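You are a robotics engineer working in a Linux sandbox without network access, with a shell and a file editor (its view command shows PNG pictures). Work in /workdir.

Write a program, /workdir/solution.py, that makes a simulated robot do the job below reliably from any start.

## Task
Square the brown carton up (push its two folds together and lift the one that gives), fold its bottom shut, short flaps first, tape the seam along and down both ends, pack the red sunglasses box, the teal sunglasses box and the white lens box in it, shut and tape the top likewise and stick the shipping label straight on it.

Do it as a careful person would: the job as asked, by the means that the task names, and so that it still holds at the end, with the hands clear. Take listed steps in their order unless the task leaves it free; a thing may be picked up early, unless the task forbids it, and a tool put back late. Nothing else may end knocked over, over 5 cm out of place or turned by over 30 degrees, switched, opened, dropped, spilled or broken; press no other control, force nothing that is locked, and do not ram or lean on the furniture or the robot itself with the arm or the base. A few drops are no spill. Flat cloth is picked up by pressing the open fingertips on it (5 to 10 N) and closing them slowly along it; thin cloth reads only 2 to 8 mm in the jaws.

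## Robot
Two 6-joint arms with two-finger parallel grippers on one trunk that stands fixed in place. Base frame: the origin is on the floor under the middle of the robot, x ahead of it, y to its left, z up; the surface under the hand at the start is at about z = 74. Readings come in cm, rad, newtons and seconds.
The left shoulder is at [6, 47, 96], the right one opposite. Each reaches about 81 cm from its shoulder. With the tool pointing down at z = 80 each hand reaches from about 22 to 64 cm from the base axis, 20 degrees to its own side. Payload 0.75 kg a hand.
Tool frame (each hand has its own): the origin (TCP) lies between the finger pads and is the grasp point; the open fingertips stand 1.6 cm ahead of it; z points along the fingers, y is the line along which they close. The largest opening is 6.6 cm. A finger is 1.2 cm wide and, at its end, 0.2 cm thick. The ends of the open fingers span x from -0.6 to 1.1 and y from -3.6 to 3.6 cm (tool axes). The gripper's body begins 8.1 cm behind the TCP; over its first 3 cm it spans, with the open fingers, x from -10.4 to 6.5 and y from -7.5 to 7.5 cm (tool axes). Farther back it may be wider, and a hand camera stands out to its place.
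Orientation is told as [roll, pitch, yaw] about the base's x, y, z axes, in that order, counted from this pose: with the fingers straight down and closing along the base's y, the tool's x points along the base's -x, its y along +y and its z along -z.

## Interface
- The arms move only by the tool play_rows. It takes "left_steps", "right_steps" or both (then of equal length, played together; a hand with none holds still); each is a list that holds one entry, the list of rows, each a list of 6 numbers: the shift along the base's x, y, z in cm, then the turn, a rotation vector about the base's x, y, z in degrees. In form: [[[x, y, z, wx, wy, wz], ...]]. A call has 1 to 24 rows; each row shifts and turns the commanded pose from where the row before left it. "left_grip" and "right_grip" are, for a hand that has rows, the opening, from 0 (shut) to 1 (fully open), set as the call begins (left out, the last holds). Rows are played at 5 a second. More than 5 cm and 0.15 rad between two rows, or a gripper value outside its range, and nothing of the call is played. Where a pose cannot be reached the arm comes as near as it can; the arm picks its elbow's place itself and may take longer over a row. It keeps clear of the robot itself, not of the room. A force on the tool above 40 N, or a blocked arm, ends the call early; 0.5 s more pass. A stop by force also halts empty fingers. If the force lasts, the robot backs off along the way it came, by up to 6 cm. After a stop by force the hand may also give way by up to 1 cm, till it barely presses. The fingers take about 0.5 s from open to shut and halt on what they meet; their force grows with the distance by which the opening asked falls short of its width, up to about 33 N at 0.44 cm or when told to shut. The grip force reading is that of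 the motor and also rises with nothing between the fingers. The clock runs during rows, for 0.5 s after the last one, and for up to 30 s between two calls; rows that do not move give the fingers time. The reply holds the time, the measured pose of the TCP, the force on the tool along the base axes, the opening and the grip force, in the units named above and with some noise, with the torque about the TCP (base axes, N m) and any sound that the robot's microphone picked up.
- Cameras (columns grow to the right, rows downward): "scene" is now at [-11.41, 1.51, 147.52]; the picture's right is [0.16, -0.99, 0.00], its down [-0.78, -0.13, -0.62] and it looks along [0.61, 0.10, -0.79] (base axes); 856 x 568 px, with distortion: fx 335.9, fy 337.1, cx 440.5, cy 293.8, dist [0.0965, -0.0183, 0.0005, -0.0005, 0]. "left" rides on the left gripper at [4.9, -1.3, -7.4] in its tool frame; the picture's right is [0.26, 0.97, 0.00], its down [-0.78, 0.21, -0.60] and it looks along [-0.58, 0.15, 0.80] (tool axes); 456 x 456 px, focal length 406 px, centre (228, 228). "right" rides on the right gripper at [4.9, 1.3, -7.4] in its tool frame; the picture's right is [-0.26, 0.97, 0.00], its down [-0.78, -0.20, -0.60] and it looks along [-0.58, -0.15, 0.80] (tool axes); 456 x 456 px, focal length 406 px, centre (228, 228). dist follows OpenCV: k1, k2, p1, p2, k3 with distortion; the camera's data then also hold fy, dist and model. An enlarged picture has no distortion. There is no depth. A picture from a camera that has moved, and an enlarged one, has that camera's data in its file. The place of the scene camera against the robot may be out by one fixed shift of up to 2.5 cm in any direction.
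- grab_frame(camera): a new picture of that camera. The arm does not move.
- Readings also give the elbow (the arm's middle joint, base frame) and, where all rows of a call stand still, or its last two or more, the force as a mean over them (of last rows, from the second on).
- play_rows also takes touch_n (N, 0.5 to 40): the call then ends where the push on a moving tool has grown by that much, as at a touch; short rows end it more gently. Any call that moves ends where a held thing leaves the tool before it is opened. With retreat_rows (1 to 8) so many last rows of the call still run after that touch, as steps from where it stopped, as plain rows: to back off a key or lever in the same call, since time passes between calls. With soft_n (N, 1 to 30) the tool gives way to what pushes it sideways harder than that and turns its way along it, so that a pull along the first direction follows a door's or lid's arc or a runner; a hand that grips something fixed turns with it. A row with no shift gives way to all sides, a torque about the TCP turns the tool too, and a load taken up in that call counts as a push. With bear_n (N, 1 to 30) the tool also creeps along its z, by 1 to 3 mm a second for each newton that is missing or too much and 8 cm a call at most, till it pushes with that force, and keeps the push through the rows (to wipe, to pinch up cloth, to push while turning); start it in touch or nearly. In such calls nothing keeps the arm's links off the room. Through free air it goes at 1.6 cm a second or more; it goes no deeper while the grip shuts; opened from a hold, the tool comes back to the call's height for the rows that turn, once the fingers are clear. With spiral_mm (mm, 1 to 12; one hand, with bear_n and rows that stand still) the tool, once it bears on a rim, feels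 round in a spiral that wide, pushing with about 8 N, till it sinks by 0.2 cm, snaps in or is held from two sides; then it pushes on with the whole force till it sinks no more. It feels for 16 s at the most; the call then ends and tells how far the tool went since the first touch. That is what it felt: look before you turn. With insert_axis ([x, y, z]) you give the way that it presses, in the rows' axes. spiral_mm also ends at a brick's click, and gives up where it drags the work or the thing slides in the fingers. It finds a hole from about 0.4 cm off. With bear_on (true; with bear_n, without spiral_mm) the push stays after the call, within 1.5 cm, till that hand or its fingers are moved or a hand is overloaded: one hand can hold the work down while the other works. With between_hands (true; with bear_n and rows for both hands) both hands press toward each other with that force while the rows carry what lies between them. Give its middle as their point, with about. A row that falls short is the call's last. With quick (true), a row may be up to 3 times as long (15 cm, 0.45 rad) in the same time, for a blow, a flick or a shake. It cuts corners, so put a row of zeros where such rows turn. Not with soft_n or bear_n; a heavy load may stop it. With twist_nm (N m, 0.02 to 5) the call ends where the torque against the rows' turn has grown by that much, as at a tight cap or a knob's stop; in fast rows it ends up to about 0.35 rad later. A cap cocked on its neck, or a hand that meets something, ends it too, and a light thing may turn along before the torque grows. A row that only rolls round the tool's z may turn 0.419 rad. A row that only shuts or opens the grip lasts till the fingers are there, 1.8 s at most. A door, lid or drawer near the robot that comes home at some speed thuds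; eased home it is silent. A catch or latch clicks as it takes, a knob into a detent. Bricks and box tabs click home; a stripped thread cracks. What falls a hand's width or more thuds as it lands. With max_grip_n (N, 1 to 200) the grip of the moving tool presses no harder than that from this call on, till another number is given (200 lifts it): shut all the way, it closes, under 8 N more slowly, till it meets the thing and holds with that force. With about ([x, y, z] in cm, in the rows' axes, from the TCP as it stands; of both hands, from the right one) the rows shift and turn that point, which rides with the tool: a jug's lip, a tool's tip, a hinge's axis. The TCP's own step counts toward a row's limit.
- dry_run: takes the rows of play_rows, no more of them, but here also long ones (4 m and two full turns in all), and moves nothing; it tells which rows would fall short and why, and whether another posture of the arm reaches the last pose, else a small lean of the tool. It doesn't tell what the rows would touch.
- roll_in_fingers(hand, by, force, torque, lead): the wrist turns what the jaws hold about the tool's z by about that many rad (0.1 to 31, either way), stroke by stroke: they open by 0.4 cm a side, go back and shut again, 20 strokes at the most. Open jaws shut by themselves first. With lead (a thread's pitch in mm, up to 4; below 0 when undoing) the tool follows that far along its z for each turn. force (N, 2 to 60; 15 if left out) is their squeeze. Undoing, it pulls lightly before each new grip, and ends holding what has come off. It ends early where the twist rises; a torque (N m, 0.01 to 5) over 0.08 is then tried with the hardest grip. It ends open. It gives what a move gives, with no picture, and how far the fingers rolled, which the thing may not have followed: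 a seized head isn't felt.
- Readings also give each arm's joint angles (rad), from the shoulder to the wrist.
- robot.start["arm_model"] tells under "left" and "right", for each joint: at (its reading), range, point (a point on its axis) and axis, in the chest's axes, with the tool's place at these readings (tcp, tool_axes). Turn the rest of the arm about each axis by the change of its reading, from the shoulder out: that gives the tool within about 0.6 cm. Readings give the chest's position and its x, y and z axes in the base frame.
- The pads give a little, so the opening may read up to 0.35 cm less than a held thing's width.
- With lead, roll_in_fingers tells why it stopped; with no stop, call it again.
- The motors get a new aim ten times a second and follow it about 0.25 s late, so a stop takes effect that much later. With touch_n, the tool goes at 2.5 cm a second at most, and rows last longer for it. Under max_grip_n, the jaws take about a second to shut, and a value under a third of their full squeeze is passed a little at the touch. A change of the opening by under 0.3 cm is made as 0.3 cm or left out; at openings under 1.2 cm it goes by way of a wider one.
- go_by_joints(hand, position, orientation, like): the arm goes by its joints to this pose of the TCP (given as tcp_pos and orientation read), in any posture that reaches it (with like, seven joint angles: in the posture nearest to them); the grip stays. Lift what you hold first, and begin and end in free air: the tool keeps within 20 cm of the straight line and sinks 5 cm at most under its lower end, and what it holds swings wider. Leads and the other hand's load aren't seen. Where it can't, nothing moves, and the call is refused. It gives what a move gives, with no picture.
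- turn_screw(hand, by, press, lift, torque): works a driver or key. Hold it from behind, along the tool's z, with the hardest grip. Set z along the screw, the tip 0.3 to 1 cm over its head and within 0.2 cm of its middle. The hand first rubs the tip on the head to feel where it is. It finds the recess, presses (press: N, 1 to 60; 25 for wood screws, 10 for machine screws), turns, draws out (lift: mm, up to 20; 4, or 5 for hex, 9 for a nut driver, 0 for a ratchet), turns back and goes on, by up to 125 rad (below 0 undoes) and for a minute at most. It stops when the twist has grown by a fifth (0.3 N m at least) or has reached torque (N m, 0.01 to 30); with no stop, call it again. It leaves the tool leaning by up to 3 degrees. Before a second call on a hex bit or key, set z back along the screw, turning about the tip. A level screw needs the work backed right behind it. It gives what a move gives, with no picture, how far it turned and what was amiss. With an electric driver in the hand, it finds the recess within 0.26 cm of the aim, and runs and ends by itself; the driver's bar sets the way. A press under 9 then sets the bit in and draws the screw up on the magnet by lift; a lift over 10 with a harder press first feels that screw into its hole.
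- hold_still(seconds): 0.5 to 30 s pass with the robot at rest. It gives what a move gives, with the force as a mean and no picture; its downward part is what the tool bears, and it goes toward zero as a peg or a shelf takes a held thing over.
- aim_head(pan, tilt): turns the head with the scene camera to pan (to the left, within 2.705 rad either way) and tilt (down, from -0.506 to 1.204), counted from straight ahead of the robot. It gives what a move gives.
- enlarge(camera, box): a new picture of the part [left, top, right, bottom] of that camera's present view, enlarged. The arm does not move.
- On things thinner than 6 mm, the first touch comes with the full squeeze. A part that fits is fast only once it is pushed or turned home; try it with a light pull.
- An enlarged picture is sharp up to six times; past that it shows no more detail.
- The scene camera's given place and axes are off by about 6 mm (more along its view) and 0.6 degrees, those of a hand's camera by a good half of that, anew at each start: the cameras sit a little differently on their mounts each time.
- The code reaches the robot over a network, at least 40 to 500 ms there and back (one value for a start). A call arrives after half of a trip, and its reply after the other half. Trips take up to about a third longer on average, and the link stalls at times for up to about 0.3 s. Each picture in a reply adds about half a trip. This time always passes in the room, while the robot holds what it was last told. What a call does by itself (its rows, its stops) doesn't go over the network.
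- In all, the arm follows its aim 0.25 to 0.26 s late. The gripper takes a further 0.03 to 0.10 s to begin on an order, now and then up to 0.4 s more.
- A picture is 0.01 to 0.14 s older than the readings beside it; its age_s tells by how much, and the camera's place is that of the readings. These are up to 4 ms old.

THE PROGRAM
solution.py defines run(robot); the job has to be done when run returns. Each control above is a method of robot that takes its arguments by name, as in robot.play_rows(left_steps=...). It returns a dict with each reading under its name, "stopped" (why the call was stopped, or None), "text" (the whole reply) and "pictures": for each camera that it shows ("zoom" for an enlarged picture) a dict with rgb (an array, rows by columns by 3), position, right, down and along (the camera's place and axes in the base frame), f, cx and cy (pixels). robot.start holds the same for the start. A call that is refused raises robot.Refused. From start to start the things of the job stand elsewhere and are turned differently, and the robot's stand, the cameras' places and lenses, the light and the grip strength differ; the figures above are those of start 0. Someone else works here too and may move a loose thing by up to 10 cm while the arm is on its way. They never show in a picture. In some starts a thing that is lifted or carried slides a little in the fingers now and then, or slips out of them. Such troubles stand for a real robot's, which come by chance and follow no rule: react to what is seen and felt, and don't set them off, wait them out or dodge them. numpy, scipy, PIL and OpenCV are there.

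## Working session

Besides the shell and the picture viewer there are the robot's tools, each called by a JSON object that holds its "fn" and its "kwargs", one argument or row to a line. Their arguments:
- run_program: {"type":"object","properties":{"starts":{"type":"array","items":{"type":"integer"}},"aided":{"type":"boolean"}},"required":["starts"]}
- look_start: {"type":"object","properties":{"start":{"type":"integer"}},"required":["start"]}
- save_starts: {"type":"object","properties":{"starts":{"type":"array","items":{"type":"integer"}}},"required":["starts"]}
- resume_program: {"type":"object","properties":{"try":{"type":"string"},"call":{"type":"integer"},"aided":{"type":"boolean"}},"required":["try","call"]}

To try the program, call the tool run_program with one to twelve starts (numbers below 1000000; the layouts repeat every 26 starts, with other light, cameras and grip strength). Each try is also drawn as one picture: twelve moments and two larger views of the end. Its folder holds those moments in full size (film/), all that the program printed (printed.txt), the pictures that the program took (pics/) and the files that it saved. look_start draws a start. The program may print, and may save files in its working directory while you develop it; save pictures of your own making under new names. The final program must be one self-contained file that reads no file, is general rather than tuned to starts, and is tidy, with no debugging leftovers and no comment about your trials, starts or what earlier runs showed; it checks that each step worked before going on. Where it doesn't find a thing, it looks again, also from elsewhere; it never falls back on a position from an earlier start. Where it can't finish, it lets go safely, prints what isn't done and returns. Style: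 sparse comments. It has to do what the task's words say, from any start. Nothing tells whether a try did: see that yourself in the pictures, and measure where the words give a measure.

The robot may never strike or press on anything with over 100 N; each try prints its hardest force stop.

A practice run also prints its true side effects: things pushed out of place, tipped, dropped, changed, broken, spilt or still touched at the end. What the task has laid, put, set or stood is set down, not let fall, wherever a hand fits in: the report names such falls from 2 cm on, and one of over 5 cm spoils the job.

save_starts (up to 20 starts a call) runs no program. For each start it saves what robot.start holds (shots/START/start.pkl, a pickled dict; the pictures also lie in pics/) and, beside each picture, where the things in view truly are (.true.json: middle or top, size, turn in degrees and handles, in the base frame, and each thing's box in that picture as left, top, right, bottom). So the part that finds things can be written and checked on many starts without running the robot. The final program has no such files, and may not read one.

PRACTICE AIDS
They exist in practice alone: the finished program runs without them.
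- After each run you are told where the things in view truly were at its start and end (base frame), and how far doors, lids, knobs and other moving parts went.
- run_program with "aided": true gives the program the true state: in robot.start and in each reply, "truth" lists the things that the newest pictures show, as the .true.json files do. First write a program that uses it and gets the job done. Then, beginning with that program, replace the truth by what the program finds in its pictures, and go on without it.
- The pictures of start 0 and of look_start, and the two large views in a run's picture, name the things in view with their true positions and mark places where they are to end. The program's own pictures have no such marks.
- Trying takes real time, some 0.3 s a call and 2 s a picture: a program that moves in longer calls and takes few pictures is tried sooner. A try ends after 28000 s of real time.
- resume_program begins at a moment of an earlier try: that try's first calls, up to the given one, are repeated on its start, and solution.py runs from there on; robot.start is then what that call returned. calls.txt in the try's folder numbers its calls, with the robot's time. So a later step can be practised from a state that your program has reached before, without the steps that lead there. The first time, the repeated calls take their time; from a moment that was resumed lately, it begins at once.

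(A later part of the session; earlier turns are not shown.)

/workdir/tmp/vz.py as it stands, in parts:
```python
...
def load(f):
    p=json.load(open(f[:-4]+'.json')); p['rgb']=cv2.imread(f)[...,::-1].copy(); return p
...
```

```bash
cd /workdir
for s in 3 6; do echo == $s; grep -E "tape |WALL|held" runs/101_start$s/notes.txt | cut -c1-170 | head -24; done; for s in 0 2 4 7 8 9 12; do echo == $s; grep -E "tape |WALL" runs/101_start$s/notes.txt | cut -c1-170; done
```

```text
== 3
   MARK tape 432 t=933
   tape [0 0 0 0 0 0 0 0 0 0 0 0 0 0]
   held [-0.88 -0.47  1.42 -1.38] 0.7002801821464785
   held [-0.69 -0.39  0.44 -2.28] 0.5965391698696085
   held [-0.43 -0.61  1.01 -0.87] 0.5307806146721433
   WALL 474 aim [-10.44  -0.73  -4.67 114.  ] free [-11.61   0.11  -7.54] true [-11.61   0.11  -7.54] rise 114 axis [0.   1.   0.04]
   held [-0.87 -0.43  1.23 -2.19] 0.7059163169270474
   held [-1.5  -0.38  1.54  0.04] 0.6657365226161472
   held [-1.5  -0.4   1.44  0.2 ] 0.6855237924967541
   held [-1.32 -0.34  1.07 -0.71] 0.7063898575986689
   held [-0.94 -0.3   0.24 -1.46] 0.6917265660045376
   held [-0.95 -0.33  0.41 -1.54] 0.7059714805471717
   held [-1.22 -0.8   2.45 -0.11] 0.5903179499837726
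   held [-1.2  -0.43  1.37 -0.74] 0.7115433062725842
   held [-1.69 -0.42  2.01  0.27] 0.6475347007471599
   held [-1.16 -0.36  1.07 -0.94] 0.6918899296408177
   held [-1.41 -0.56  2.08  0.  ] 0.6452000108301621
   held [-1.15 -0.27  0.81 -0.66] 0.6883747060563732
   held [-0.99 -0.36  0.84 -0.87] 0.6339635179587726
   held [-0.77 -0.54  1.26 -1.45] 0.6145335415294017
   held [-1.1  -0.45  1.65 -0.44] 0.7513842244170924
   held [-1.32 -0.38  1.61 -0.8 ] 0.7539067730550052
   held [-0.96 -0.35 -0.18 -4.07] 0.7227974474269695
   WALL 533 aim [11.6  -0.48 -0.45 30.  ] free [12.37 -0.02 -3.47] true [13.43  0.4  -4.08] rise 33 axis [0.04 1.   0.01]
== 6
   MARK tape 382 t=857
   tape [0 0 0 0 0 0 0 0 0 0 0 0 0 0]
   held [-1.2  -0.6  -0.16  7.63] 0.5850056160355975
   held [-0.64 -0.87 -0.48  2.33] 0.6788553828533302
   held [-0.61 -0.78 -1.12  1.94] 0.6222126815999772
   held [ 0.48 -0.88 -1.41  3.46] 0.45747447891452286
   held [-0.55 -0.81 -0.82  1.37] 0.6533553447984115
   held [-0.34 -0.86 -1.66  2.64] 0.5832207730903358
   WALL 429 aim [-10.74  -0.88  -3.43 114.  ] free [-12.07   0.04  -6.32] true [-12.51   0.43  -6.33] rise 112 axis [-0.02  1.    0.04]
   held [-0.59 -0.9  -0.5   2.37] 0.7313096734683341
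   held [-1.07 -0.57 -1.86  3.37] 0.7494006143129663
   held [-1.05 -0.69 -1.34  3.09] 0.7535415107423818
   held [-1.69 -0.52 -0.87  5.75] 0.665951550215057
   held [-1.12 -0.62 -1.59  3.49] 0.743028608145472
   held [-1.05 -0.56 -1.85  2.69] 0.7214948704444288
   held [-0.43 -0.98  2.42 10.9 ] 0.368291504013412
   held [-1.02 -0.64 -2.25  3.  ] 0.7084370286652779
   held [-0.6  -0.88  2.67 15.13] 0.41232653107320477
   held [-0.8  -0.74 -1.82  2.51] 0.7038759196366097
   held [-0.01 -0.77 -2.92  0.65] 0.6419964668951996
   held [-1.32 -0.73 -0.94  3.1 ] 0.6331891385968921
   held [-1.11 -0.59 -1.78  2.95] 0.6512497340022062
   held [-0.85 -0.72 -1.84  2.89] 0.6622145587408176
   held [-0.92 -0.62 -1.98  2.59] 0.7157508289902723
== 0
   MARK tape 350 t=844
   tape [0 0 0 0 0 0 0 0 0 0 0 0 0 0]
   WALL 391 aim [-10.63  -1.04  -5.08 114.  ] free [-12.11  -0.02  -7.9 ] true [-12.11  -0.02  -7.9 ] rise 113 axis [-0.01  1.    0.05]
   WALL 451 aim [10.21 -0.64 -0.09 30.  ] free [12.11 -0.03 -2.94] true [13.02  0.3  -3.32] rise 32 axis [0.02 1.   0.01]
   MARK tape 471 t=1060
   tape [1 1 1 1 1 1 1 1 1 1 1 1 1 1 1 1]
   MARK tape 797 t=1825
   tape [0 0 0 0 0 0 0 0 0 0 0 0 0 0]
   WALL 841 aim [-10.81  -1.28  -4.52 114.  ] free [-12.23  -0.    -7.55] true [-12.23  -0.    -7.55] rise 114 axis [-0.01  1.    0.04]
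   WALL 904 aim [ 9.65 -0.67 -0.51 30.  ] free [11.58 -0.1  -3.84] true [12.64 -0.02 -4.58] rise 35 axis [ 0.04  1.   -0.01]
   MARK tape 926 t=2044
   tape [1 1 1 1 1 1 1 1 1 1 1 1 1 1 1 1]
== 2
   MARK tape 366 t=890
   tape [0 0 0 0 0 0 0 0 0 0 0 0 0 0]
   WALL 408 aim [-10.45  -1.31  -5.13 114.  ] free [-12.16  -0.    -8.05] true [-12.16  -0.    -8.05] rise 113 axis [-0.    1.    0.04]
   WALL 470 aim [10.61 -0.78 -0.72 30.  ] free [12.19 -0.02 -3.58] true [12.78  0.25 -4.34] rise 33 axis [0.03 1.   0.01]
   MARK tape 492 t=1122
   tape [1 1 1 1 1 1 1 1 1 1 1 1 1 1 1 1]
   MARK tape 943 t=2154
   tape [0 0 0 0 0 0 0 0 0 0 0 0 0 0]
   WALL 986 aim [-10.18  -1.64  -4.81 114.  ] free [-12.36   0.04  -7.99] true [-12.36   0.04  -7.99] rise 113 axis [-0.02  1.    0.05]
   WALL 1047 aim [11.01 -1.09 -0.33 30.  ] free [11.79 -0.04 -3.66] true [12.53 -0.01 -4.01] rise 33 axis [0.01 1.   0.01]
   MARK tape 1071 t=2387
   tape [1 1 1 1 1 1 1 1 1 1 1 1 1 1 1 1]
== 4
   MARK tape 400 t=890
   tape [0 0 0 0 0 0 0 0 0 0 0 0 0 0]
   WALL 446 aim [-10.27  -0.84  -4.78 114.  ] free [-12.15   0.08  -7.72] true [-12.15   0.08  -7.72] rise 113 axis [-0.01  1.    0.04]
   WALL 513 aim [ 9.97 -0.4  -0.15 30.  ] free [12.01  0.   -3.25] true [12.86  0.04 -3.85] rise 33 axis [ 0.    1.   -0.01]
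   MARK tape 535 t=1111
   tape [1 1 1 1 1 1 1 1 1 1 1 1 1 1 1 1]
   MARK tape 876 t=1879
   tape [0 0 0 0 0 0 0 0 0 0 0 0 0 0]
   WALL 926 aim [-10.77  -1.7   -5.09 114.  ] free [-12.38  -0.09  -8.08] true [-12.38  -0.09  -8.08] rise 113 axis [-0.02  1.    0.04]
   WALL 1000 aim [ 9.79 -1.33 -0.3  30.  ] free [11.69 -0.11 -3.2 ] true [12.53  0.15 -3.8 ] rise 34 axis [0.02 1.   0.01]
   MARK tape 1023 t=2105
   tape [1 1 1 1 1 1 1 1 1 1 1 1 1 1 1 1]
== 7
   MARK tape 346 t=819
   tape [0 0 0 0 0 0 0 0 0 0 0 0 0 0]
   WALL 390 aim [-10.31  -1.36  -4.24 114.  ] free [-12.     0.01  -7.41] true [-12.     0.01  -7.41] rise 113 axis [-0.    1.    0.04]
   WALL 458 aim [ 9.44 -0.94 -0.14 30.  ] free [11.54 -0.01 -3.14] true [12.59  0.16 -3.5 ] rise 33 axis [ 0.01  1.   -0.  ]
   MARK tape 479 t=1046
   tape [1 1 1 1 1 1 1 1 1 1 1 1 1 1 1 1]
   MARK tape 871 t=1908
   tape [0 0 0 0 0 0 0 0 0 0 0 0 0 0]
   WALL 916 aim [-10.65  -1.67  -4.11 114.  ] free [-11.97   0.11  -7.22] true [-11.97   0.11  -7.22] rise 113 axis [-0.02  1.    0.04]
   WALL 980 aim [ 9.2  -1.25 -0.48 30.  ] free [11.37 -0.1  -3.2 ] true [12.4   0.22 -3.44] rise 33 axis [0.01 1.   0.01]
   MARK tape 1002 t=2128
   tape [1 1 1 1 1 1 1 1 1 1 1 1 1 1 1 1]
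== 8
   MARK tape 480 t=1208
   tape [0 0 0 0 0 0 0 0 0 0 0 0 0 0]
   WALL 522 aim [-10.    -1.33  -4.84 114.  ] free [-11.77   0.03  -8.  ] true [-11.77   0.03  -8.  ] rise 113 axis [-0.01  1.    0.04]
   WALL 584 aim [ 9.87 -0.63 -0.63 30.  ] free [11.79 -0.02 -3.28] true [12.89  0.04 -3.8 ] rise 33 axis [ 0.02  1.   -0.  ]
   MARK tape 605 t=1461
   tape [1 1 1 1 1 1 1 1 1 1 1 1 1 1 1 1]
== 9
   MARK tape 389 t=910
   tape [0 0 0 0 0 0 0 0 0 0 0 0 0 0]
   WALL 430 aim [-11.15  -1.05  -4.51 114.  ] free [-12.4   -0.01  -7.27] true [-12.4   -0.01  -7.27] rise 114 axis [-0.    1.    0.05]
   WALL 494 aim [10.65 -0.55 -0.43 30.  ] free [11.84  0.04 -3.26] true [12.95  0.44 -3.52] rise 32 axis [0.02 1.   0.01]
   MARK tape 516 t=1143
   tape [1 1 1 1 1 1 1 1 1 1 1 1 1 1 0 0]
   WALL 563 aim [-10.79  -1.05  -4.59 114.  ] free [-12.32   0.04  -7.42] true [-12.32   0.04  -7.42] rise 114 axis [-0.01  1.    0.05]
   WALL 628 aim [10.23 -0.71 -0.8  30.  ] free [11.74 -0.05 -3.47] true [12.31  0.41 -3.7 ] rise 31 axis [0.03 1.   0.03]
   MARK tape 650 t=1388
   tape [1 1 1 1 1 1 1 1 1 1 1 1 1 1 1 1]
== 12
   MARK tape 391 t=950
   tape [0 0 0 0 0 0 0 0 0 0 0 0 0 0]
   WALL 433 aim [-10.48  -0.84  -4.94 114.  ] free [-12.21  -0.01  -7.8 ] true [-12.21  -0.01  -7.8 ] rise 114 axis [-0.01  1.    0.04]
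   WALL 499 aim [10.27 -0.23  0.56 30.  ] free [11.62  0.03 -2.1 ] true [12.74  0.46 -2.83] rise 33 axis [0.05 1.   0.  ]
   MARK tape 520 t=1194
   tape [1 1 1 1 1 1 1 1 1 1 1 1 1 1 1 1]
```

```bash
cd /workdir && sed -n 157,246p src/20_things.py
```

```text
class Stroke:
    """Leads the gun's roller along a seam by sight: x runs along the seam from its middle, y across it and z up.

    The rise is the gun's angle to the table. On the top it stands right over its roller; at the ends it gives in the jaws like a spring."""
    END = Carton.LONG + Carton.BOARD + ROLLER_RADIUS
    FAR, TOP, NEAR, DOWN = 100, 80, 30, -5.8

    def __init__(self, eye, carton):
        self.eye, self.rig = eye, eye.rig
        self.hold, self.aim = GUN_HOLD, vec(-self.END - 3, 0, 5, self.FAR)
        self.lay_on(carton)

    def lay_on(self, carton):
        way = carton.a * np.sign(carton.a @ heading(SEAM))
        self.origin, self.axes = carton.top, np.column_stack([way, np.cross(EZ, way), EZ])

    def place(self, x, y, z):
        return self.origin + self.axes @ (x, y, z)

    def pose(self, x, y, z, rise, pry=0.0):
        middle, axes = gun_in_hand([*self.hold[:3], pry])
        R = self.axes @ np.array([[-cos(rise), -sin(rise), 0], [0, 0, 1], [-sin(rise), cos(rise), 0]]) @ axes.T
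        return self.place(x, y, z) - R @ (middle + axes @ ROLLER), R

    def path(self):
        e = self.END
        return [self.pose(*self.aim), self.pose(-e, 0, self.DOWN, self.FAR), *(self.pose(x, 0, 1, self.TOP) for x in (-e, -3, 4, e)),
                *(self.pose(e + 1, 0, z, self.NEAR) for z in (1, self.DOWN))]

    def steepest(self):
        """The greatest rise that the arm reaches at the far end; there the roller meets the wall near the end of its tape."""
        places = (-self.END - 2, 0, self.DOWN + 2), (1 - self.END, 0, 3)
        return next((r for r in range(114, self.FAR, -2) if all(postures("right", *self.pose(*p, r))[1] > 0.6 for p in places)), self.FAR)

    @property
    def at(self):
        (p, R), (middle, axes) = self.rig.pose("right"), gun_in_hand(self.hold)
        return (p + R @ (middle + axes @ ROLLER) - self.origin) @ self.axes

    def look(self):
        before = self.at
        self.hold = self.eye.gun_held(self.hold)
        self.aim[:3] += self.at - before

    def follow(self, carton):
        before = self.at
        self.lay_on(carton)
        self.aim[0] += self.at[0] - before[0]

    def step(self, dx, dz, rise=None):
        """Shifts the roller and steers it back onto the seam."""
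        x, y, z, last = self.aim
        self.aim = vec(x + dx, np.clip(y - np.clip(0.6 * self.at[1], -0.6, 0.6), -2, 2), z + dz, rise or last)
        pose = self.pose(*self.aim, self.hold[3])
        if postures("right", *pose)[1] < -1:
            raise NoWay("the seam runs out of reach")
        self.rig.move({"right": pose}, speed=3.5, turning=12)
        if rise:
            self.look()

    def go(self, x, z, rise=None):
        for gain in (1, 0.8, 0.7, 0.7):
            self.step(gain * (x - self.at[0]), gain * (z - self.at[2]), rise)
            if norm((self.at - (x, 0, z)) / (1, 1, 1.4)) < 0.6:
                return

    def along(self, x):
        """Rolls on the top with a part of the arm's weight."""
        self.step(np.clip(x - self.at[0], -1, 4), self.at[2] + 0.5 - self.aim[2], self.TOP)
        if self.at[2] < -1.5:
            raise Trouble("the roller has left the top")

    def wall(self, way, *heights):
        """Leans on the end wall that lies this way until the jaws begin to give, and rolls to each height in turn, or until it tops the wall."""
        rig, free = self.rig, self.rig.gap("right")
        for _ in range(14):
            if rig.gap("right") < free + 0.09 and abs(self.at[0]) > self.END - 1.8:
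                self.step(0.5 * way, 0)
        x = self.at[0]
        self.eye.show("wall", self)
        for z in heights:
            up = np.sign(z - self.at[2])
            for _ in range(12):
                if up * (z - self.at[2]) > 0.2 and (self.at[2] < 1.2 or rig.gap("right") > free + 0.03):
                    self.step(0.5 * (x - self.at[0]), up * np.clip(0.7 * abs(z - self.at[2]), 0.6, 1.5))


LABEL, LABEL_HEIGHT, FEEDER = (11.4, 7.6, 0), TABLE + 7.5, (14.4, 12, 7.6)
```

```bash
cd /workdir && for s in 3 6; do echo == $s; grep -E "tape \[|WALL" runs/101_start$s/notes.txt | cut -c1-130 | head -10;  grep -E "tape \[" runs/101_start$s/notes.txt | tail -2; done; grep -n "def tape_on" -A14 src/40_eye.py; grep -n "grab_" runs/101_start3/log.txt | head -4;  grep -n "grab_" runs/101_start6/log.txt | head -4; grep -n "grab_" runs/101_start9/log.txt | head -4
```

```text
== 3
   tape [0 0 0 0 0 0 0 0 0 0 0 0 0 0]
   WALL 474 aim [-10.44  -0.73  -4.67 114.  ] free [-11.61   0.11  -7.54] true [-11.61   0.11  -7.54] rise 114 axis [0.   1.   0.0
   WALL 533 aim [11.6  -0.48 -0.45 30.  ] free [12.37 -0.02 -3.47] true [13.43  0.4  -4.08] rise 33 axis [0.04 1.   0.01]
   tape [1 1 1 1 1 1 1 1 1 1 1 1 0 0]
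   WALL 596 aim [-10.9   -1.    -4.71 114.  ] free [-12.19  -0.01  -7.46] true [-12.19  -0.01  -7.46] rise 114 axis [-0.01  1.    
   WALL 661 aim [11.58 -0.52 -0.44 30.  ] free [12.46 -0.01 -3.26] true [13.25  0.47 -3.91] rise 33 axis [0.03 1.   0.02]
   tape [1 1 1 1 1 1 1 1 1 1 1 1 1 1 0 0]
   WALL 730 aim [-10.59  -1.1   -4.94 114.  ] free [-12.03  -0.01  -7.81] true [-12.03  -0.01  -7.81] rise 115 axis [-0.01  1.    
   WALL 791 aim [11.38 -0.57 -0.05 30.  ] free [12.02 -0.   -2.92] true [13.02  0.04 -3.38] rise 33 axis [0.02 1.   0.01]
   tape [1 1 1 1 1 1 1 1 1 1 1 1 1 1 1 0]
   tape [1 1 1 1 1 1 1 1 1 1 1 1 1 1 1 0]
   tape [1 1 1 1 1 1 1 1 1 1 1 1 1 1 1 0]
== 6
   tape [0 0 0 0 0 0 0 0 0 0 0 0 0 0]
   WALL 429 aim [-10.74  -0.88  -3.43 114.  ] free [-12.07   0.04  -6.32] true [-12.51   0.43  -6.33] rise 112 axis [-0.02  1.    
   WALL 490 aim [10.61 -0.44  0.06 30.  ] free [11.98 -0.04 -2.96] true [12.87  0.41 -3.65] rise 33 axis [0.04 1.   0.01]
   tape [1 1 1 1 1 1 1 1 1 1 1 1 1 1 0 0]
   WALL 560 aim [-11.16  -0.82  -3.71 114.  ] free [-12.52  -0.01  -6.9 ] true [-12.52  -0.01  -6.9 ] rise 114 axis [0.   1.   0.0
   WALL 629 aim [10.47 -0.19  1.49 30.  ] free [11.75  0.01 -1.58] true [12.6   0.41 -2.34] rise 33 axis [0.04 1.   0.  ]
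   tape [1 1 1 1 1 1 1 1 1 1 1 1 1 1 0 0]
   WALL 691 aim [-12.67  -0.74  -4.68 114.  ] free [-13.79   0.07  -7.84] true [-13.79   0.07  -7.84] rise 114 axis [0.01 1.   0.0
   WALL 752 aim [10.69 -0.35 -0.06 30.  ] free [11.89  0.05 -3.32] true [12.4   0.03 -4.07] rise 33 axis [0.04 1.   0.  ]
   tape [1 1 1 1 1 1 1 1 1 1 1 1 1 1 0 0]
   tape [1 1 1 1 1 1 1 1 1 1 1 1 1 1 0 0]
   tape [1 1 1 1 1 1 1 1 1 1 1 1 1 1 0 0]
286:    def tape_on(self, view, points, across):
287-        """Whether each of the points has tape on it."""
288-        orange = view.colour("orange")
289-        return np.mean([view.at(orange, np.array(points) + d * across) for d in np.linspace(-1.2, 1.2, 5)], axis=0) > 0.4
5:4 grab_ {'camera': 'scene'} 
6:5 grab_ {'camera': 'scene'} 
80:79 grab_ {'camera': 'scene'} 
85:83 grab_ {'camera': 'scene'} 
5:4 grab_ {'camera': 'scene'} 
6:5 grab_ {'camera': 'scene'} 
83:82 grab_ {'camera': 'scene'} 
89:87 grab_ {'camera': 'scene'} 
5:4 grab_ {'camera': 'scene'} 
6:5 grab_ {'camera': 'scene'} 
81:80 grab_ {'camera': 'scene'} 
86:84 grab_ {'camera': 'scene'} 
```

```bash
cd /workdir && for s in 3 6 9 0; do grep "grab_ {'camera': 'right" runs/101_start$s/log.txt | cut -d' ' -f1 | head -5 | tr '\n' ' '; echo; done; python3 tmp/pp.py 4 450 101.3:r680 101.3:r810 101.6:r510 101.6:r650 101.9:r516 101.9:r650 101.0:r471 101.2:r492
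```

```text
691 821 950 1076 1208 
520 658 782 919 1049 
524 658 
479 935 
```

View /workdir/tmp/m.png

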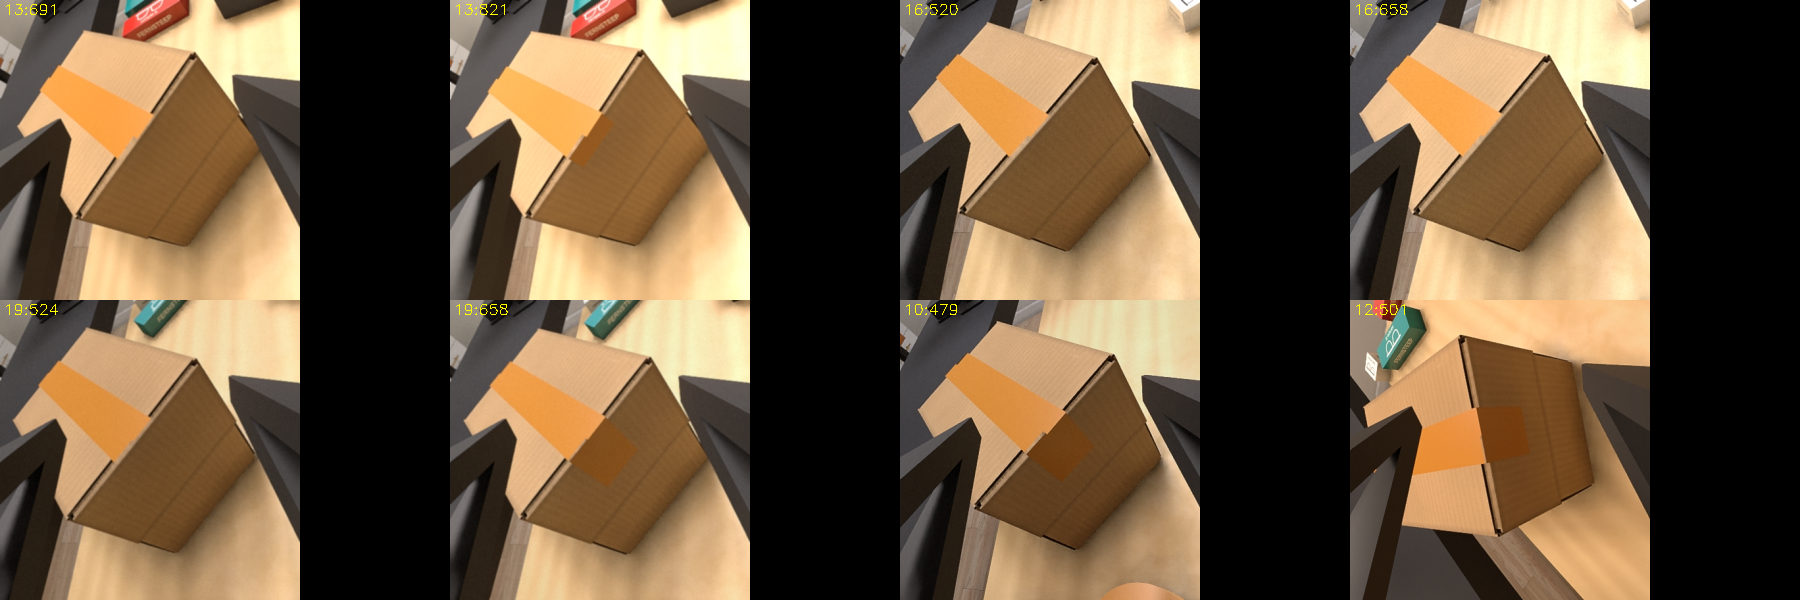

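```bash
cd /workdir && p(){ echo "== $1"; awk -v a=$2 -v b=$3 '$1>=a && $1<=b' runs/101_start$1/log.txt | sed -E 's/play_ +//; s/\{[^}]*\}//; s/ +/ /g' | cut -c1-100; }; p 6 421 441; p 0 383 403; p 3 588 608; p 9 555 575
```

```text
== 6
421 R d[-0.3 0.4 0. ] tip[ 56.9 -28.3 101. ] F[ 5. -0. -4.] g2.2 
422 R d[-0.4 0.3 0. ] tip[ 56.5 -28. 101. ] F[ 6. 1. -4.] g2.2 
423 R d[-0.3 0.4 0. ] tip[ 56.2 -27.7 101.1] F[ 6. -1. -4.] g2.2 
424 R d[-0.4 0.3 0. ] tip[ 56. -27.7 101.1] F[ 7. -1. -3.] g2.2 
425 R d[-0.4 0.3 0. ] tip[ 55.8 -27.5 101.3] F[ 9. -2. -4.] g2.2 
426 R d[-0.3 0.4 0. ] tip[ 55.5 -27.2 101.3] F[ 8. -3. -3.] g2.2 
427 R d[-0.4 0.3 0. ] tip[ 55.2 -27.1 101.4] F[10. -2. -4.] g2.2 
428 R d[-0.3 0.4 0. ] tip[ 54.8 -26.7 101.4] F[ 7. -3. -3.] g2.3 
429 enlar 
430 R d[0. 0. 1.5] tip[ 54.7 -26.5 102.3] F[ 4. -3. -6.] g2.3 
431 R d[0.1 0. 1.5] tip[ 54.9 -26.4 103.9] F[ 2. -3. -7.] g2.3 
432 R d[ 0. -0.1 1.5] tip[ 54.9 -26.3 105.3] F[ 4. -2. -7.] g2.3 
433 R d[ 0. -0.1 1.5] tip[ 54.9 -26.4 106.9] F[ 3. -3. -6.] g2.3 
434 R d[ 0. -0.1 0.6] tip[ 55. -26.4 107.7] F[ 1. -3. -8.] g2.3 
435 R d[-0. -0.1 0.8] tip[ 54.9 -26.4 108.7] F[ 1. -2. -5.] g2.3 
436 R d[ 0. -0.1 0.8] tip[ 54.7 -26.2 109.7] F[-1. -1. -7.] g2.2 
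437 enlar 
438 R d[-8.5 7.8 3.6] tip[ 46.9 -18.5 113.3] F[ 4. 2. -2.] g2.2 
439 enlar 
440 R d[ 0.3 -0.3 -2.1] tip[ 46.9 -18.7 112.5] F[3. 2. 4.] g2.2 
441 enlar 
== 0
383 R d[-0.3 0.4 -0. ] tip[ 57.5 -29.1 100.6] F[ 5. 0. -4.] g2.2 
384 R d[-0.3 0.4 -0. ] tip[ 57.3 -28.8 100. ] F[ 7. 0. -4.] g2.2 
385 R d[-0.3 0.4 -0. ] tip[ 57.1 -28.7 100.1] F[ 7. -2. -4.] g2.2 
386 R d[-0.3 0.4 -0. ] tip[ 56.9 -28.6 100.2] F[ 8. -2. -4.] g2.2 
387 R d[-0.3 0.4 -0. ] tip[ 56.7 -28.4 100.3] F[10. -2. -3.] g2.2 
388 R d[-0.3 0.4 -0. ] tip[ 56.4 -28.2 100.4] F[ 9. -2. -4.] g2.2 
389 R d[-0.3 0.4 -0. ] tip[ 56.1 -27.9 100.4] F[ 9. -3. -4.] g2.2 
390 R d[-0.3 0.4 -0. ] tip[ 55.8 -27.4 100.4] F[ 8. -3. -4.] g2.3 
391 enlar 
392 R d[-0. -0. 1.5] tip[ 55.6 -27.5 101. ] F[ 3. -4. -7.] g2.3 
393 R d[0.2 0.1 1.5] tip[ 55.8 -27.3 102.6] F[ 3. -3. -6.] g2.3 
394 R d[ 0. -0. 1.5] tip[ 55.9 -27.2 104.2] F[ 2. -3. -6.] g2.3 
395 R d[-0. -0.1 1.5] tip[ 55.9 -27.2 105.6] F[ 2. -3. -7.] g2.3 
396 R d[-0. -0.1 1.5] tip[ 55.9 -27.2 107.3] F[ 2. -3. -6.] g2.3 
397 R d[-0.1 -0.1 0.6] tip[ 55.9 -27.2 108. ] F[ 2. -2. -7.] g2.3 
398 R d[-0. -0.1 1. ] tip[ 55.8 -27.2 109.2] F[ 2. -2. -5.] g2.3 
399 R d[-0. -0.1 0.8] tip[ 55.5 -26.9 110.3] F[-2. 0. -6.] g2.2 
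400 enlar 
401 R d[-8.5 7.7 3.2] tip[ 47.7 -19.1 113.8] F[ 4. 2. -2.] g2.2 
402 enlar 
403 R d[ 0.3 -0.6 -1.9] tip[ 47.7 -19.7 112.7] F[3. 2. 2.] g2.2 
== 3
588 R d[-0.3 0.4 0. ] tip[ 56.6 -27.9 101.6] F[ 3. -0. -4.] g2.2 
589 R d[-0.3 0.4 0. ] tip[ 56.4 -27.4 101.2] F[ 5. 0. -2.] g2.2 
590 R d[-0.4 0.3 0. ] tip[ 56.2 -27.3 100.5] F[ 7. -0. -4.] g2.2 
591 R d[-0.3 0.4 0. ] tip[ 56. -27.1 100.5] F[ 7. -0. -5.] g2.2 
592 R d[-0.3 0.4 0. ] tip[ 55.6 -26.9 100.6] F[ 9. -1. -4.] g2.2 
593 R d[-0.3 0.4 0. ] tip[ 55.3 -26.5 100.6] F[ 7. -2. -4.] g2.2 
594 R d[-0.4 0.3 0. ] tip[ 55.1 -26.3 100.6] F[ 8. -2. -4.] g2.2 
595 R d[-0.4 0.3 0. ] tip[ 54.7 -26. 100.7] F[ 7. -2. -4.] g2.3 
596 enlar 
597 R d[0. 0. 1.5] tip[ 54.7 -25.8 101.6] F[ 4. -2. -7.] g2.3 
598 R d[ 0.1 -0. 1.5] tip[ 54.8 -25.8 103.2] F[ 4. -2. -6.] g2.3 
599 R d[ 0.1 -0.1 1.5] tip[ 54.9 -25.7 104.7] F[ 3. -2. -6.] g2.3 
600 R d[-0. -0.2 1.5] tip[ 54.9 -25.7 106.2] F[ 3. -1. -6.] g2.3 
601 R d[ 0. -0.1 1.2] tip[ 54.9 -25.7 107.6] F[ 2. -1. -6.] g2.3 
602 R d[-0. -0.1 0.6] tip[ 54.9 -25.7 108.5] F[ 1. -2. -6.] g2.3 
603 R d[ 0. -0.1 0.6] tip[ 54.8 -25.8 109. ] F[ 0. -1. -6.] g2.3 
604 R d[ 0. -0.1 0.6] tip[ 54.8 -25.8 110.2] F[-1. -1. -5.] g2.2 
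605 R d[ 0.1 -0.1 0.8] tip[ 54.7 -25.8 111.6] F[-4. 1. -6.] g2.2 
606 enlar 
607 R d[-9.7 8.2 2.8] tip[ 45.9 -17.6 113.6] F[ 4. 3. -2.] g2.2 
608 enlar 
== 9
555 R d[-0.3 0.4 0. ] tip[ 56.8 -27.9 100.3] F[ 6. 1. -4.] g2.2 
556 R d[-0.3 0.4 0. ] tip[ 56.5 -27.7 100.3] F[ 7. -1. -4.] g2.2 
557 R d[-0.4 0.4 0. ] tip[ 56.4 -27.6 100.4] F[ 9. -2. -3.] g2.2 
558 R d[-0.4 0.3 0. ] tip[ 56.1 -27.4 100.6] F[ 8. -2. -3.] g2.2 
559 R d[-0.4 0.3 0. ] tip[ 55.8 -27.2 100.6] F[ 9. -2. -4.] g2.2 
560 R d[-0.4 0.3 0. ] tip[ 55.5 -26.9 100.6] F[ 9. -2. -3.] g2.3 
561 R d[-0.4 0.3 0. ] tip[ 55.2 -26.6 100.6] F[ 8. -3. -4.] g2.3 
562 R d[-0.4 0.3 0. ] tip[ 54.8 -26.4 100.6] F[ 9. -2. -3.] g2.3 
563 enlar 
564 R d[0. 0. 1.5] tip[ 54.7 -26.4 101.4] F[ 2. -4. -7.] g2.3 
565 R d[0.1 0.1 1.5] tip[ 54.9 -26.2 102.9] F[ 4. -3. -7.] g2.3 
566 R d[-0. 0. 1.5] tip[ 54.9 -26.2 104.4] F[ 3. -3. -8.] g2.3 
567 R d[-0. -0. 1.5] tip[ 55. -26.1 106.1] F[ 3. -2. -7.] g2.3 
568 R d[-0.1 -0.1 1.2] tip[ 55. -26.1 107.5] F[ 2. -3. -7.] g2.3 
569 R d[-0.1 -0.1 0.6] tip[ 54.9 -26.1 108. ] F[ 2. -2. -7.] g2.3 
570 R d[-0.1 -0. 0.9] tip[ 54.9 -26.1 109.1] F[ 2. -3. -4.] g2.3 
571 R d[-0.1 -0.1 0.8] tip[ 54.3 -25.6 109.9] F[-1. -0. -5.] g2.2 
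572 enlar 
573 R d[-8.7 7.4 3.7] tip[ 46.1 -18. 114. ] F[ 4. 2. -1.] g2.2 
574 enlar 
575 R d[ 0.2 -0.4 -0.1] tip[ 46.2 -18.2 113.8] F[ 4. 4. -3.] g2.2 
```

```bash
cd /workdir && ls runs/101_start3 | head -20; sed -n 470,473p runs/101_start3/calls.txt | cut -c1-300; for s in 0 1 2 3 5 6 7 8; do echo "098 $s: $(grep -E 'tape \[1' runs/098_start$s/notes.txt | sed -E 's/.*\[(.*)\]/\1/; s/ //g' | tr '\n' ' ')"; done; python3 - <<'E'
import pickle
s=pickle.load(open('/workdir/shots/3/start.pkl','rb')); print(s.keys()); print(s['text'][:1500])
E
```

```text
calls.txt
film
film.png
log.txt
mark_0.pkl
mark_1067.pkl
mark_107.pkl
mark_1199.pkl
mark_1335.pkl
mark_134.pkl
mark_1464.pkl
mark_1594.pkl
mark_163.pkl
mark_1734.pkl
mark_1864.pkl
mark_192.pkl
mark_1999.pkl
mark_2131.pkl
mark_217.pkl
mark_231.pkl
470 1003.6 s play_rows
471 1004.4 s play_rows
472 1005.2 s play_rows
473 1006.0 s play_rows
098 0: 1111111111111111 1111111111111111 
098 1: 1111111111111111 1111111111111101 1111111111111101 1111111111111111 
098 2: 1111111111111111 1111111111111111 
098 3: 11111111111100 11111111111100 1111111111111100 1111111111111100 1111111111111100 
098 5: 
098 6: 1111111111111100 1111111111111100 1111111111111111 1111111111111111 
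098 7: 1111111111111111 1111111111111111 
098 8: 
dict_keys(['stopped', 'text', 'clock', 'left_tcp_pos', 'left_orientation', 'left_wrist_force', 'left_moment', 'left_finger_gap', 'left_gripper_force', 'left_joint angles', 'left_elbow', 'right_tcp_pos', 'right_orientation', 'right_wrist_force', 'right_moment', 'right_finger_gap', 'right_gripper_force', 'right_joint angles', 'right_elbow', 'chest position', 'chest axes', 'head pan, tilt', 'pictures', 'arm_model'])
clock: 0.0
left_tcp_pos: [34.74, 7.12, 102.05]
left_orientation: [0.01, 0.007, 0.0]
left_wrist_force: [-0.1, 1.2, -0.7]
left_moment: [-0.03, 0.03, 0.01]
left_finger_gap: 6.6
left_gripper_force: 0.0
left_joint angles: [0.946, 0.496, 0.0, 0.993, 0.0, 1.665, 0.946]
left_elbow: [17.4, 31.19, 119.59]
right_tcp_pos: [36.5, -20.37, 99.96]
right_orientation: [-0.007, 0.009, 0.0]
right_wrist_force: [-0.3, -0.3, 0.0]
right_moment: [0.0, -0.02, -0.02]
right_finger_gap: 6.6
right_gripper_force: 0.2
right_joint angles: [0.717, 0.175, 0.0, 1.548, 0.002, 1.429, 0.716]
right_elbow: [14.39, -39.69, 124.49]
chest position: [-0.01, 0.0, 95.98]
chest axes: [[1.0, 0.0, 0.0], [0.0, 1.0, 0.0], [0.0, 0.0, 1.0]]
head pan, tilt: [0.007, 0.862]
```

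```bash
cd /workdir && for s in 0 2 3 4 6 7 8 9 12; do echo "101 $s: $(grep -E 'gap gun' runs/101_start$s/notes.txt | head -4 | awk '{print $3}' | tr '\n' ' ') | $(grep -E 'pinch' runs/101_start$s/notes.txt | head -3 | sed 's/pinch//' | tr -d '\n')"; done; grep -rl "gripper_force" --include=*.py . | head; ls runs/063*/; head -c 600 runs/063_start1/printed.txt; find runs -name "data.pkl" | head
```

```text
101 0: 2.17 2.2  |    show before  217    [0.27]    [0.23, 0.23]
101 2: 2.18 2.21  |    show before  215    [0.42]    [0.23, 0.26]
101 3: 2.18 2.21 2.18 2.18  |    show before  302    [0.39]    [0.26, 0.26]
101 4: 2.27 2.27  |    show before  226    [0.45]    [0.26, 0.29]
101 6: 2.18 2.18 2.18 2.18  |    show before  252    [0.42]    [0.25, 0.25]
101 7: 2.18 2.21  |    show before  216    [0.27]    [0.25, 0.25]
101 8: 2.19  |    show before  328    [0.27]    [0.24, 0.26]
101 9: 2.18 2.18  |    show before  237    [0.44]    [0.26, 0.26]
101 12: 2.17  |    show before  255    [0.48]    [0.25, 0.25]
./dev/t7.py
./runs/063_start3/solution.py
./runs/007_start3/solution.py
./runs/063_start1/solution.py
./runs/063_start2/solution.py
./runs/052_start1/solution.py
./runs/063_start5/solution.py
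./exp/e3.py
runs/063_start1/:
calls.txt
film
film.png
log.txt
pics
printed.txt
solution.py

runs/063_start2/:
calls.txt
film
film.png
log.txt
pics
printed.txt
solution.py

runs/063_start3/:
calls.txt
film
film.png
log.txt
pics
printed.txt
solution.py

runs/063_start5/:
calls.txt
film
film.png
log.txt
pics
printed.txt
solution.py
taken [0. 1. 1.][-4.7 -1.6 -0.9] 25.0
0 [-2.  2.  1.][-4.4 -1.8 -0.9] 0 [-1.  1.  1.][-4.7 -1.6 -0.9] 4 [-1.  9.  1.][-4.8 -1.9  0.4] 4 [2. 9. 1.][-5.1 -1.6  0.4]    gun down {'leftwall': 2} [34.7, -12.3, 74.2] -76.0 0
runs/077_start3/data.pkl
runs/079_start4/data.pkl
runs/078_start3/data.pkl
runs/079_start3/data.pkl
runs/077_start0/data.pkl
runs/077_start6/data.pkl
runs/079_start6/data.pkl
```

```bash
cd /workdir && grep -H taken runs/063_start*/printed.txt | cut -c1-90 | awk -F: '!s[$1]++'; grep -h "gripper_force" runs/063_start1/solution.py | head -3; for f in runs/07[79]_start*/data.pkl; do python3 - $f <<'E'
import sys,pickle
d=pickle.load(open(sys.argv[1],'rb'))
def walk(o):
    if isinstance(o,dict):
        if 'right_gripper_force' in o: yield (o['right_gripper_force'],o['left_gripper_force'])
        else:
            for v in o.values(): yield from walk(v)
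    elif isinstance(o,(list,tuple)):
        for v in o: yield from walk(v)
g=list(walk(d)); print(sys.argv[1],len(g),max(g) if g else '')
E
done
```

```text
runs/063_start1/printed.txt:taken [0. 1. 1.][-4.7 -1.6 -0.9] 25.0
runs/063_start2/printed.txt:    j.take_gun(); print("taken", slip(j), g.state["right_gripp
runs/063_start3/printed.txt:taken [ 2. -2. -2.][-5.1 -1.4 -1.5] 22.0
runs/063_start5/printed.txt:taken [-0. -3. -0.][-5.3 -2.  -1.4] 33.0
    j.take_gun(); print("taken", slip(j), g.state["right_gripper_force"])
runs/077_start0/data.pkl 1 (25.5, 25.3)
runs/077_start3/data.pkl 1 (16.7, 17.2)
runs/077_start6/data.pkl 1 (19.4, 19.0)
runs/079_start3/data.pkl 1 (17.3, 16.5)
runs/079_start4/data.pkl 1 (23.7, 24.9)
runs/079_start6/data.pkl 1 (19.0, 19.5)
```

```bash
cd /workdir
sed -n 140,262p src/50_job.py; grep -n "def inside" -A28 src/40_eye.py; grep -n "def boxes" -A24 src/40_eye.py | tail -12; grep -n "^LANES\|^BOXES" src/*.py
```

```text
        rig.touch(side, (pose[0][2] + 0.5 - rig.pose(side)[0][2]) * EZ, 9)
        note("reach", rig.pose(side)[0] - pose[0])
        return rig.pose(side)[0][2] < pose[0][2] + 1.1

    def take(self, name, side, grasp):
        """Takes a box and lifts it. If a finger lands on its top, the hand tries a little to either side."""
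        rig, item = self.rig, self.items[name]
        self.enter(side, [item.held(grasp, lift) for lift in (7, 0)], OPEN)
        for dodge in (0, 0.6, -0.6, 1.2, -1.2):
            pose = shifted(item.held(grasp), dodge * level(item.held(grasp)[1][:, 1], 0))
            down = self.reach_down(side, pose, 4.5 if dodge else 5.5)
            if dodge == 0 and self.eye.box_moved(name, item):
                break
            if down:
                rig.grip(side, 0, max_grip_n=10)
                rig.grip(side, 0)
                note("gap", name, rig.gap(side))
                if 3.3 < rig.gap(side) < item.size[1] + 1.4:
                    rig.nudge(side, 8 * EZ, speed=10)
                    rig.load[side] = self.items.pop(name).balls(grasp)
                    return
                rig.grip(side, OPEN)
                break
            rig.nudge(side, 3 * EZ, speed=6)
        rig.nudge(side, 8 * EZ, speed=6)
        raise Trouble("the %s box isn't where it was" % name)

    def set_down(self, side, pose):
        """Lowers what the hand holds until it is borne, and lets go."""
        rig = self.rig
        rig.move({side: shifted(pose, 1.8 * EZ)}, speed=5)
        rig.touch(side, (pose[0][2] - 1.5 - rig.pose(side)[0][2]) * EZ)
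        note("set down", rig.pose(side)[0] - pose[0])
        rig.grip(side, OPEN)
        rig.load[side] = np.zeros((0, 4))

    def handy(self, name, item, room=1.2):
        """Whether the left hand could take a box from there with the carton standing ready for it."""
        blocks = self.around(name, "carton") + self.packing_place.blocks()
        return any(merit("left", [item.held(grasp, 7), item.held(grasp)], blocks, OPEN, floor=room) > room
                   for grasp in (tip(-0.2 * EZ, leaning(flip, lean)) for flip in (0, 180) for lean in ((40, 30) if name == "white" else (0,))))

    def spare_places(self, name, zones, reach):
        """Free places on the table for a box, the best first."""
        item, found = self.items[name], []
        others = [b for n, i in self.items.items() if n != name for b in i.blocks()] + self.carton.blocks()
        for x, y, yaw in product(np.arange(self.near + 2, 60, 1.5), np.arange(self.edge - 2.5, -6, -1.5), range(0, 180, 15)):
            spot = Item((x, y), yaw, item.size)
            rim, far = spot.outline(), norm(spot.centre[:2] - SHOULDER["left"][:2])
            if far < reach and rim[:, 0].min() > max(self.near, 22) and rim[:, 1].max() < self.edge and all(distance(rim, b).min() > 0 for b in zones):
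                room = min(distance(rim, b).min() for b in others)
                found += [(max(0, far - 50) / 6 - min(room, 3.5) - rim[:, 1].min() / 8 + rim[:, 0].max() / 30, spot)] * int(room > 1.6)
        return sorted(found, key=lambda s: s[0])

    def park(self, name, zones):
        """Moves a box out of the zones, to where the left hand can take it from above; failing that, nearer to that hand."""
        item, blocks, rig = self.items[name], self.around(name), self.rig
        holds = []
        for side, (cost, grasp) in product(SIDES, item.grasps(skew=True)):
            m = merit(side, [item.held(grasp, 7), item.held(grasp)], blocks, OPEN, floor=0)
            holds += [(cost - min(m, 1.2) + 0.5 * (side == "right"), side, grasp)] * int(m > 0)
        holds.sort(key=lambda h: h[0])
        best, far = None, norm(item.centre[:2] - SHOULDER["left"][:2])
        for final in (True, False) if holds else ():
            for cost, spot in self.spare_places(name, zones * final, 57 if final else min(66, far - 5))[::3]:
                if best is not None and cost + holds[0][0] > best[0] or final and not self.handy(name, spot):
                    continue
                for (more, side, grasp), half in product(holds[:10] + holds[10::6], (0, 180)):
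                    goal = Item(spot.centre, spot.yaw + half, item.size)
                    total = cost + more + abs(wrap(goal.yaw - item.yaw)) / 300
                    if (best is None or total < best[0]) and merit(side, [goal.held(grasp, 7), goal.held(grasp)], blocks, OPEN, floor=0.5) > 0.5:
                        best = total, side, grasp, goal
            if best:
                break
        else:
            raise NoWay("no room for the %s box" % name)
        _, side, grasp, goal = best
        note("park", name, side, grasp[1][:, 2] @ item.axes.T @ item.axes, goal.centre, goal.yaw)
        self.take(name, side, grasp)
        self.enter(side, [goal.held(grasp, 7), goal.held(grasp)])
        self.set_down(side, goal.held(grasp))
        rig.nudge(side, 8 * EZ)
        self.items[name] = goal
        self.parked |= {name} if final else set()
        self.rest(side)

    def pack(self, name, lane):
        """Lays a long box beside a long wall (lane 1 or -1) at the left end, or the short one (lane 0) at the right end.

        The hand only fits the middle of the carton, so the long boxes go in tilted."""
        K, rig, item = self.carton, self.rig, self.items[name]
        a = K.a * (1 if K.a[1] < 0 else -1)
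        way, side = (-a, lane * np.cross(EZ, a)) if lane else (a, np.cross(EZ, a))
        tilt, half = 21 * abs(lane), item.size / 2
        floor = level(K.middle, TABLE + 2 * K.BOARD + half[2] * cos(tilt) + half[1] * sin(tilt)) + 10.9 * sin(tilt) * side
        far, low = K.LONG - half[0], 1.5 if lane else 5.5
        stations = [(2 if lane else 0, 20.5), (far - 2, low), (far + 0.5, low), (far + 0.5, 0)]
        inner = K.blocks() + [block(level(K.middle - 4 * a, TABLE), K.axes, (16, 17, 10))] * (lane == 0)
        options = []
        for (cost, grasp), flip in product(item.grasps(), (0, 180)):
            A = turn(np.cross(side, EZ), tilt) @ turn(EZ, azimuth(a) + flip)
            inside = [(floor + d * way + z * EZ + A @ grasp[0], A @ grasp[1]) for d, z in stations]
            room = min(clearance(arm_balls("left", *pose, OPEN), inner) for pose in between([shifted(pose, -0.5 * way) for pose in inside]))
            if room > -0.8 and merit("left", [item.held(grasp, 7), item.held(grasp)], self.around(name), OPEN, floor=0.3) > 0.3:
                options.append((cost / 2 - 3 * min(room, 0.8), inside, grasp, (round(room, 1), grasp[1][:, 2].round(2), flip)))
        path, grasp, _ = self.plan("left", options, self.around(name, "carton"), OPEN)
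        self.take(name, "left", grasp)
        self.enter("left", path)
        self.eye.show("over carton")
        rig.move({"left": path[1]}, speed=6)
        rig.settle("left", path[1][0])
        rig.nudge("left", 2.5 * way, speed=3)
        self.eye.show("inside")
        for dodge in (0, 1.2, -2.4):
            if dodge:
                rig.nudge("left", 2 * EZ + dodge * side)
            down = path[3][0][2] - 1.5 - rig.pose("left")[0][2]
            rig.touch("left", down * EZ + 0.8 * way)
            note("set down", (rig.pose("left")[0] - path[3][0]) @ np.c_[way, side, EZ])
            if rig.pose("left")[0][2] < path[3][0][2] + 1.3:
                break
        rig.grip("left", OPEN)
        rig.load["left"] = np.zeros((0, 4))
227:    def inside(self, view, K):
228-        """The boxes that are to be seen in the open carton. The glare on the long ones is not taken for the white one."""
229-        grid = K.middle + np.array(list(product(np.arange(-11, 11.1, 0.5), np.arange(-7.5, 7.6, 0.5), [-0.8]))) @ K.axes.T
230-        seen = {name: view.at(opened(view.colour(name) > 0.5, view.pixels_per_cm(K.middle) * 0.6), grid) for name in BOXES}
231-        along = (grid - K.middle) @ K.a * -np.sign(K.a[1])
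232-        seen["white"] &= along > 1.5 + percentile(along, seen["red"] | seen["teal"], 98)
233-        note("inside", {name: 0.25 * cells.sum() for name, cells in seen.items()})
234-        return {name for name, cells in seen.items() if 0.25 * cells.sum() > 5}
235-
236-    # ------------------------------------------------------------ the carton
237-
238-    @staticmethod
239-    def shape(K):
240-        return lambda q: carton_panels(q, None if K.lies else K.middle[2], K.based, K.sealed)
241-
242-    @staticmethod
243-    def row(K):
244-        return vec(*(K.foot if K.lies else K.middle)[:2], K.yaw, K.corner, *K.flaps.values())
245-
246-    def fit_carton(self, match, K, far=1.0):
247-        fixed, free = K.sealed or K.lies and not K.based, not K.based and min(K.flaps.values()) < 60
248-        spread = (4 * far, 4 * far, 12 * far, (9 + 9 * K.lies) * far * free) + (12 * (not fixed),) * 4
249-        q, score, share = match.search(self.shape(K), self.row(K), spread, int(2500 * far))
250-        if K.lies:
251-            seen, share = Carton.lying(q, wrap(q[2]), max(q[3], 2), K.based), share / np.interp(q[3], [6, 14], [0.62, 1])
252-        else:
253-            seen = Carton(level(q, K.middle[2]), heading(q[2]), EZ, q[3], dict(zip(FLAPS, q[4:])))
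254-        return score, share, seen
255-
219-                fits = [self.fit_box(fine, name, (*item.centre[:2], item.yaw), (0.6, 0.6, 8), size) for size in [(x, y, z), (x, z, y)] + [(y, z, x), (z, y, x)] * (x < 10)]
220-                score, share, item = max(fits, key=lambda f: f[0])
221-                note("box", name, [(round(f[0]), round(f[1], 2)) for f in fits])
222-                if share > 0.5 and score > 1.5 * x:
223-                    found[name] = item
224-                    break
225-        return found
226-
227-    def inside(self, view, K):
228-        """The boxes that are to be seen in the open carton. The glare on the long ones is not taken for the white one."""
229-        grid = K.middle + np.array(list(product(np.arange(-11, 11.1, 0.5), np.arange(-7.5, 7.6, 0.5), [-0.8]))) @ K.axes.T
230-        seen = {name: view.at(opened(view.colour(name) > 0.5, view.pixels_per_cm(K.middle) * 0.6), grid) for name in BOXES}
src/20_things.py:5:BOXES = {"red": (16, 5.4, 4.2), "teal": (16, 5.4, 4.2), "white": (7, 5, 4)}
src/20_things.py:6:LANES = {"red": 1, "teal": -1, "white": 0}
```

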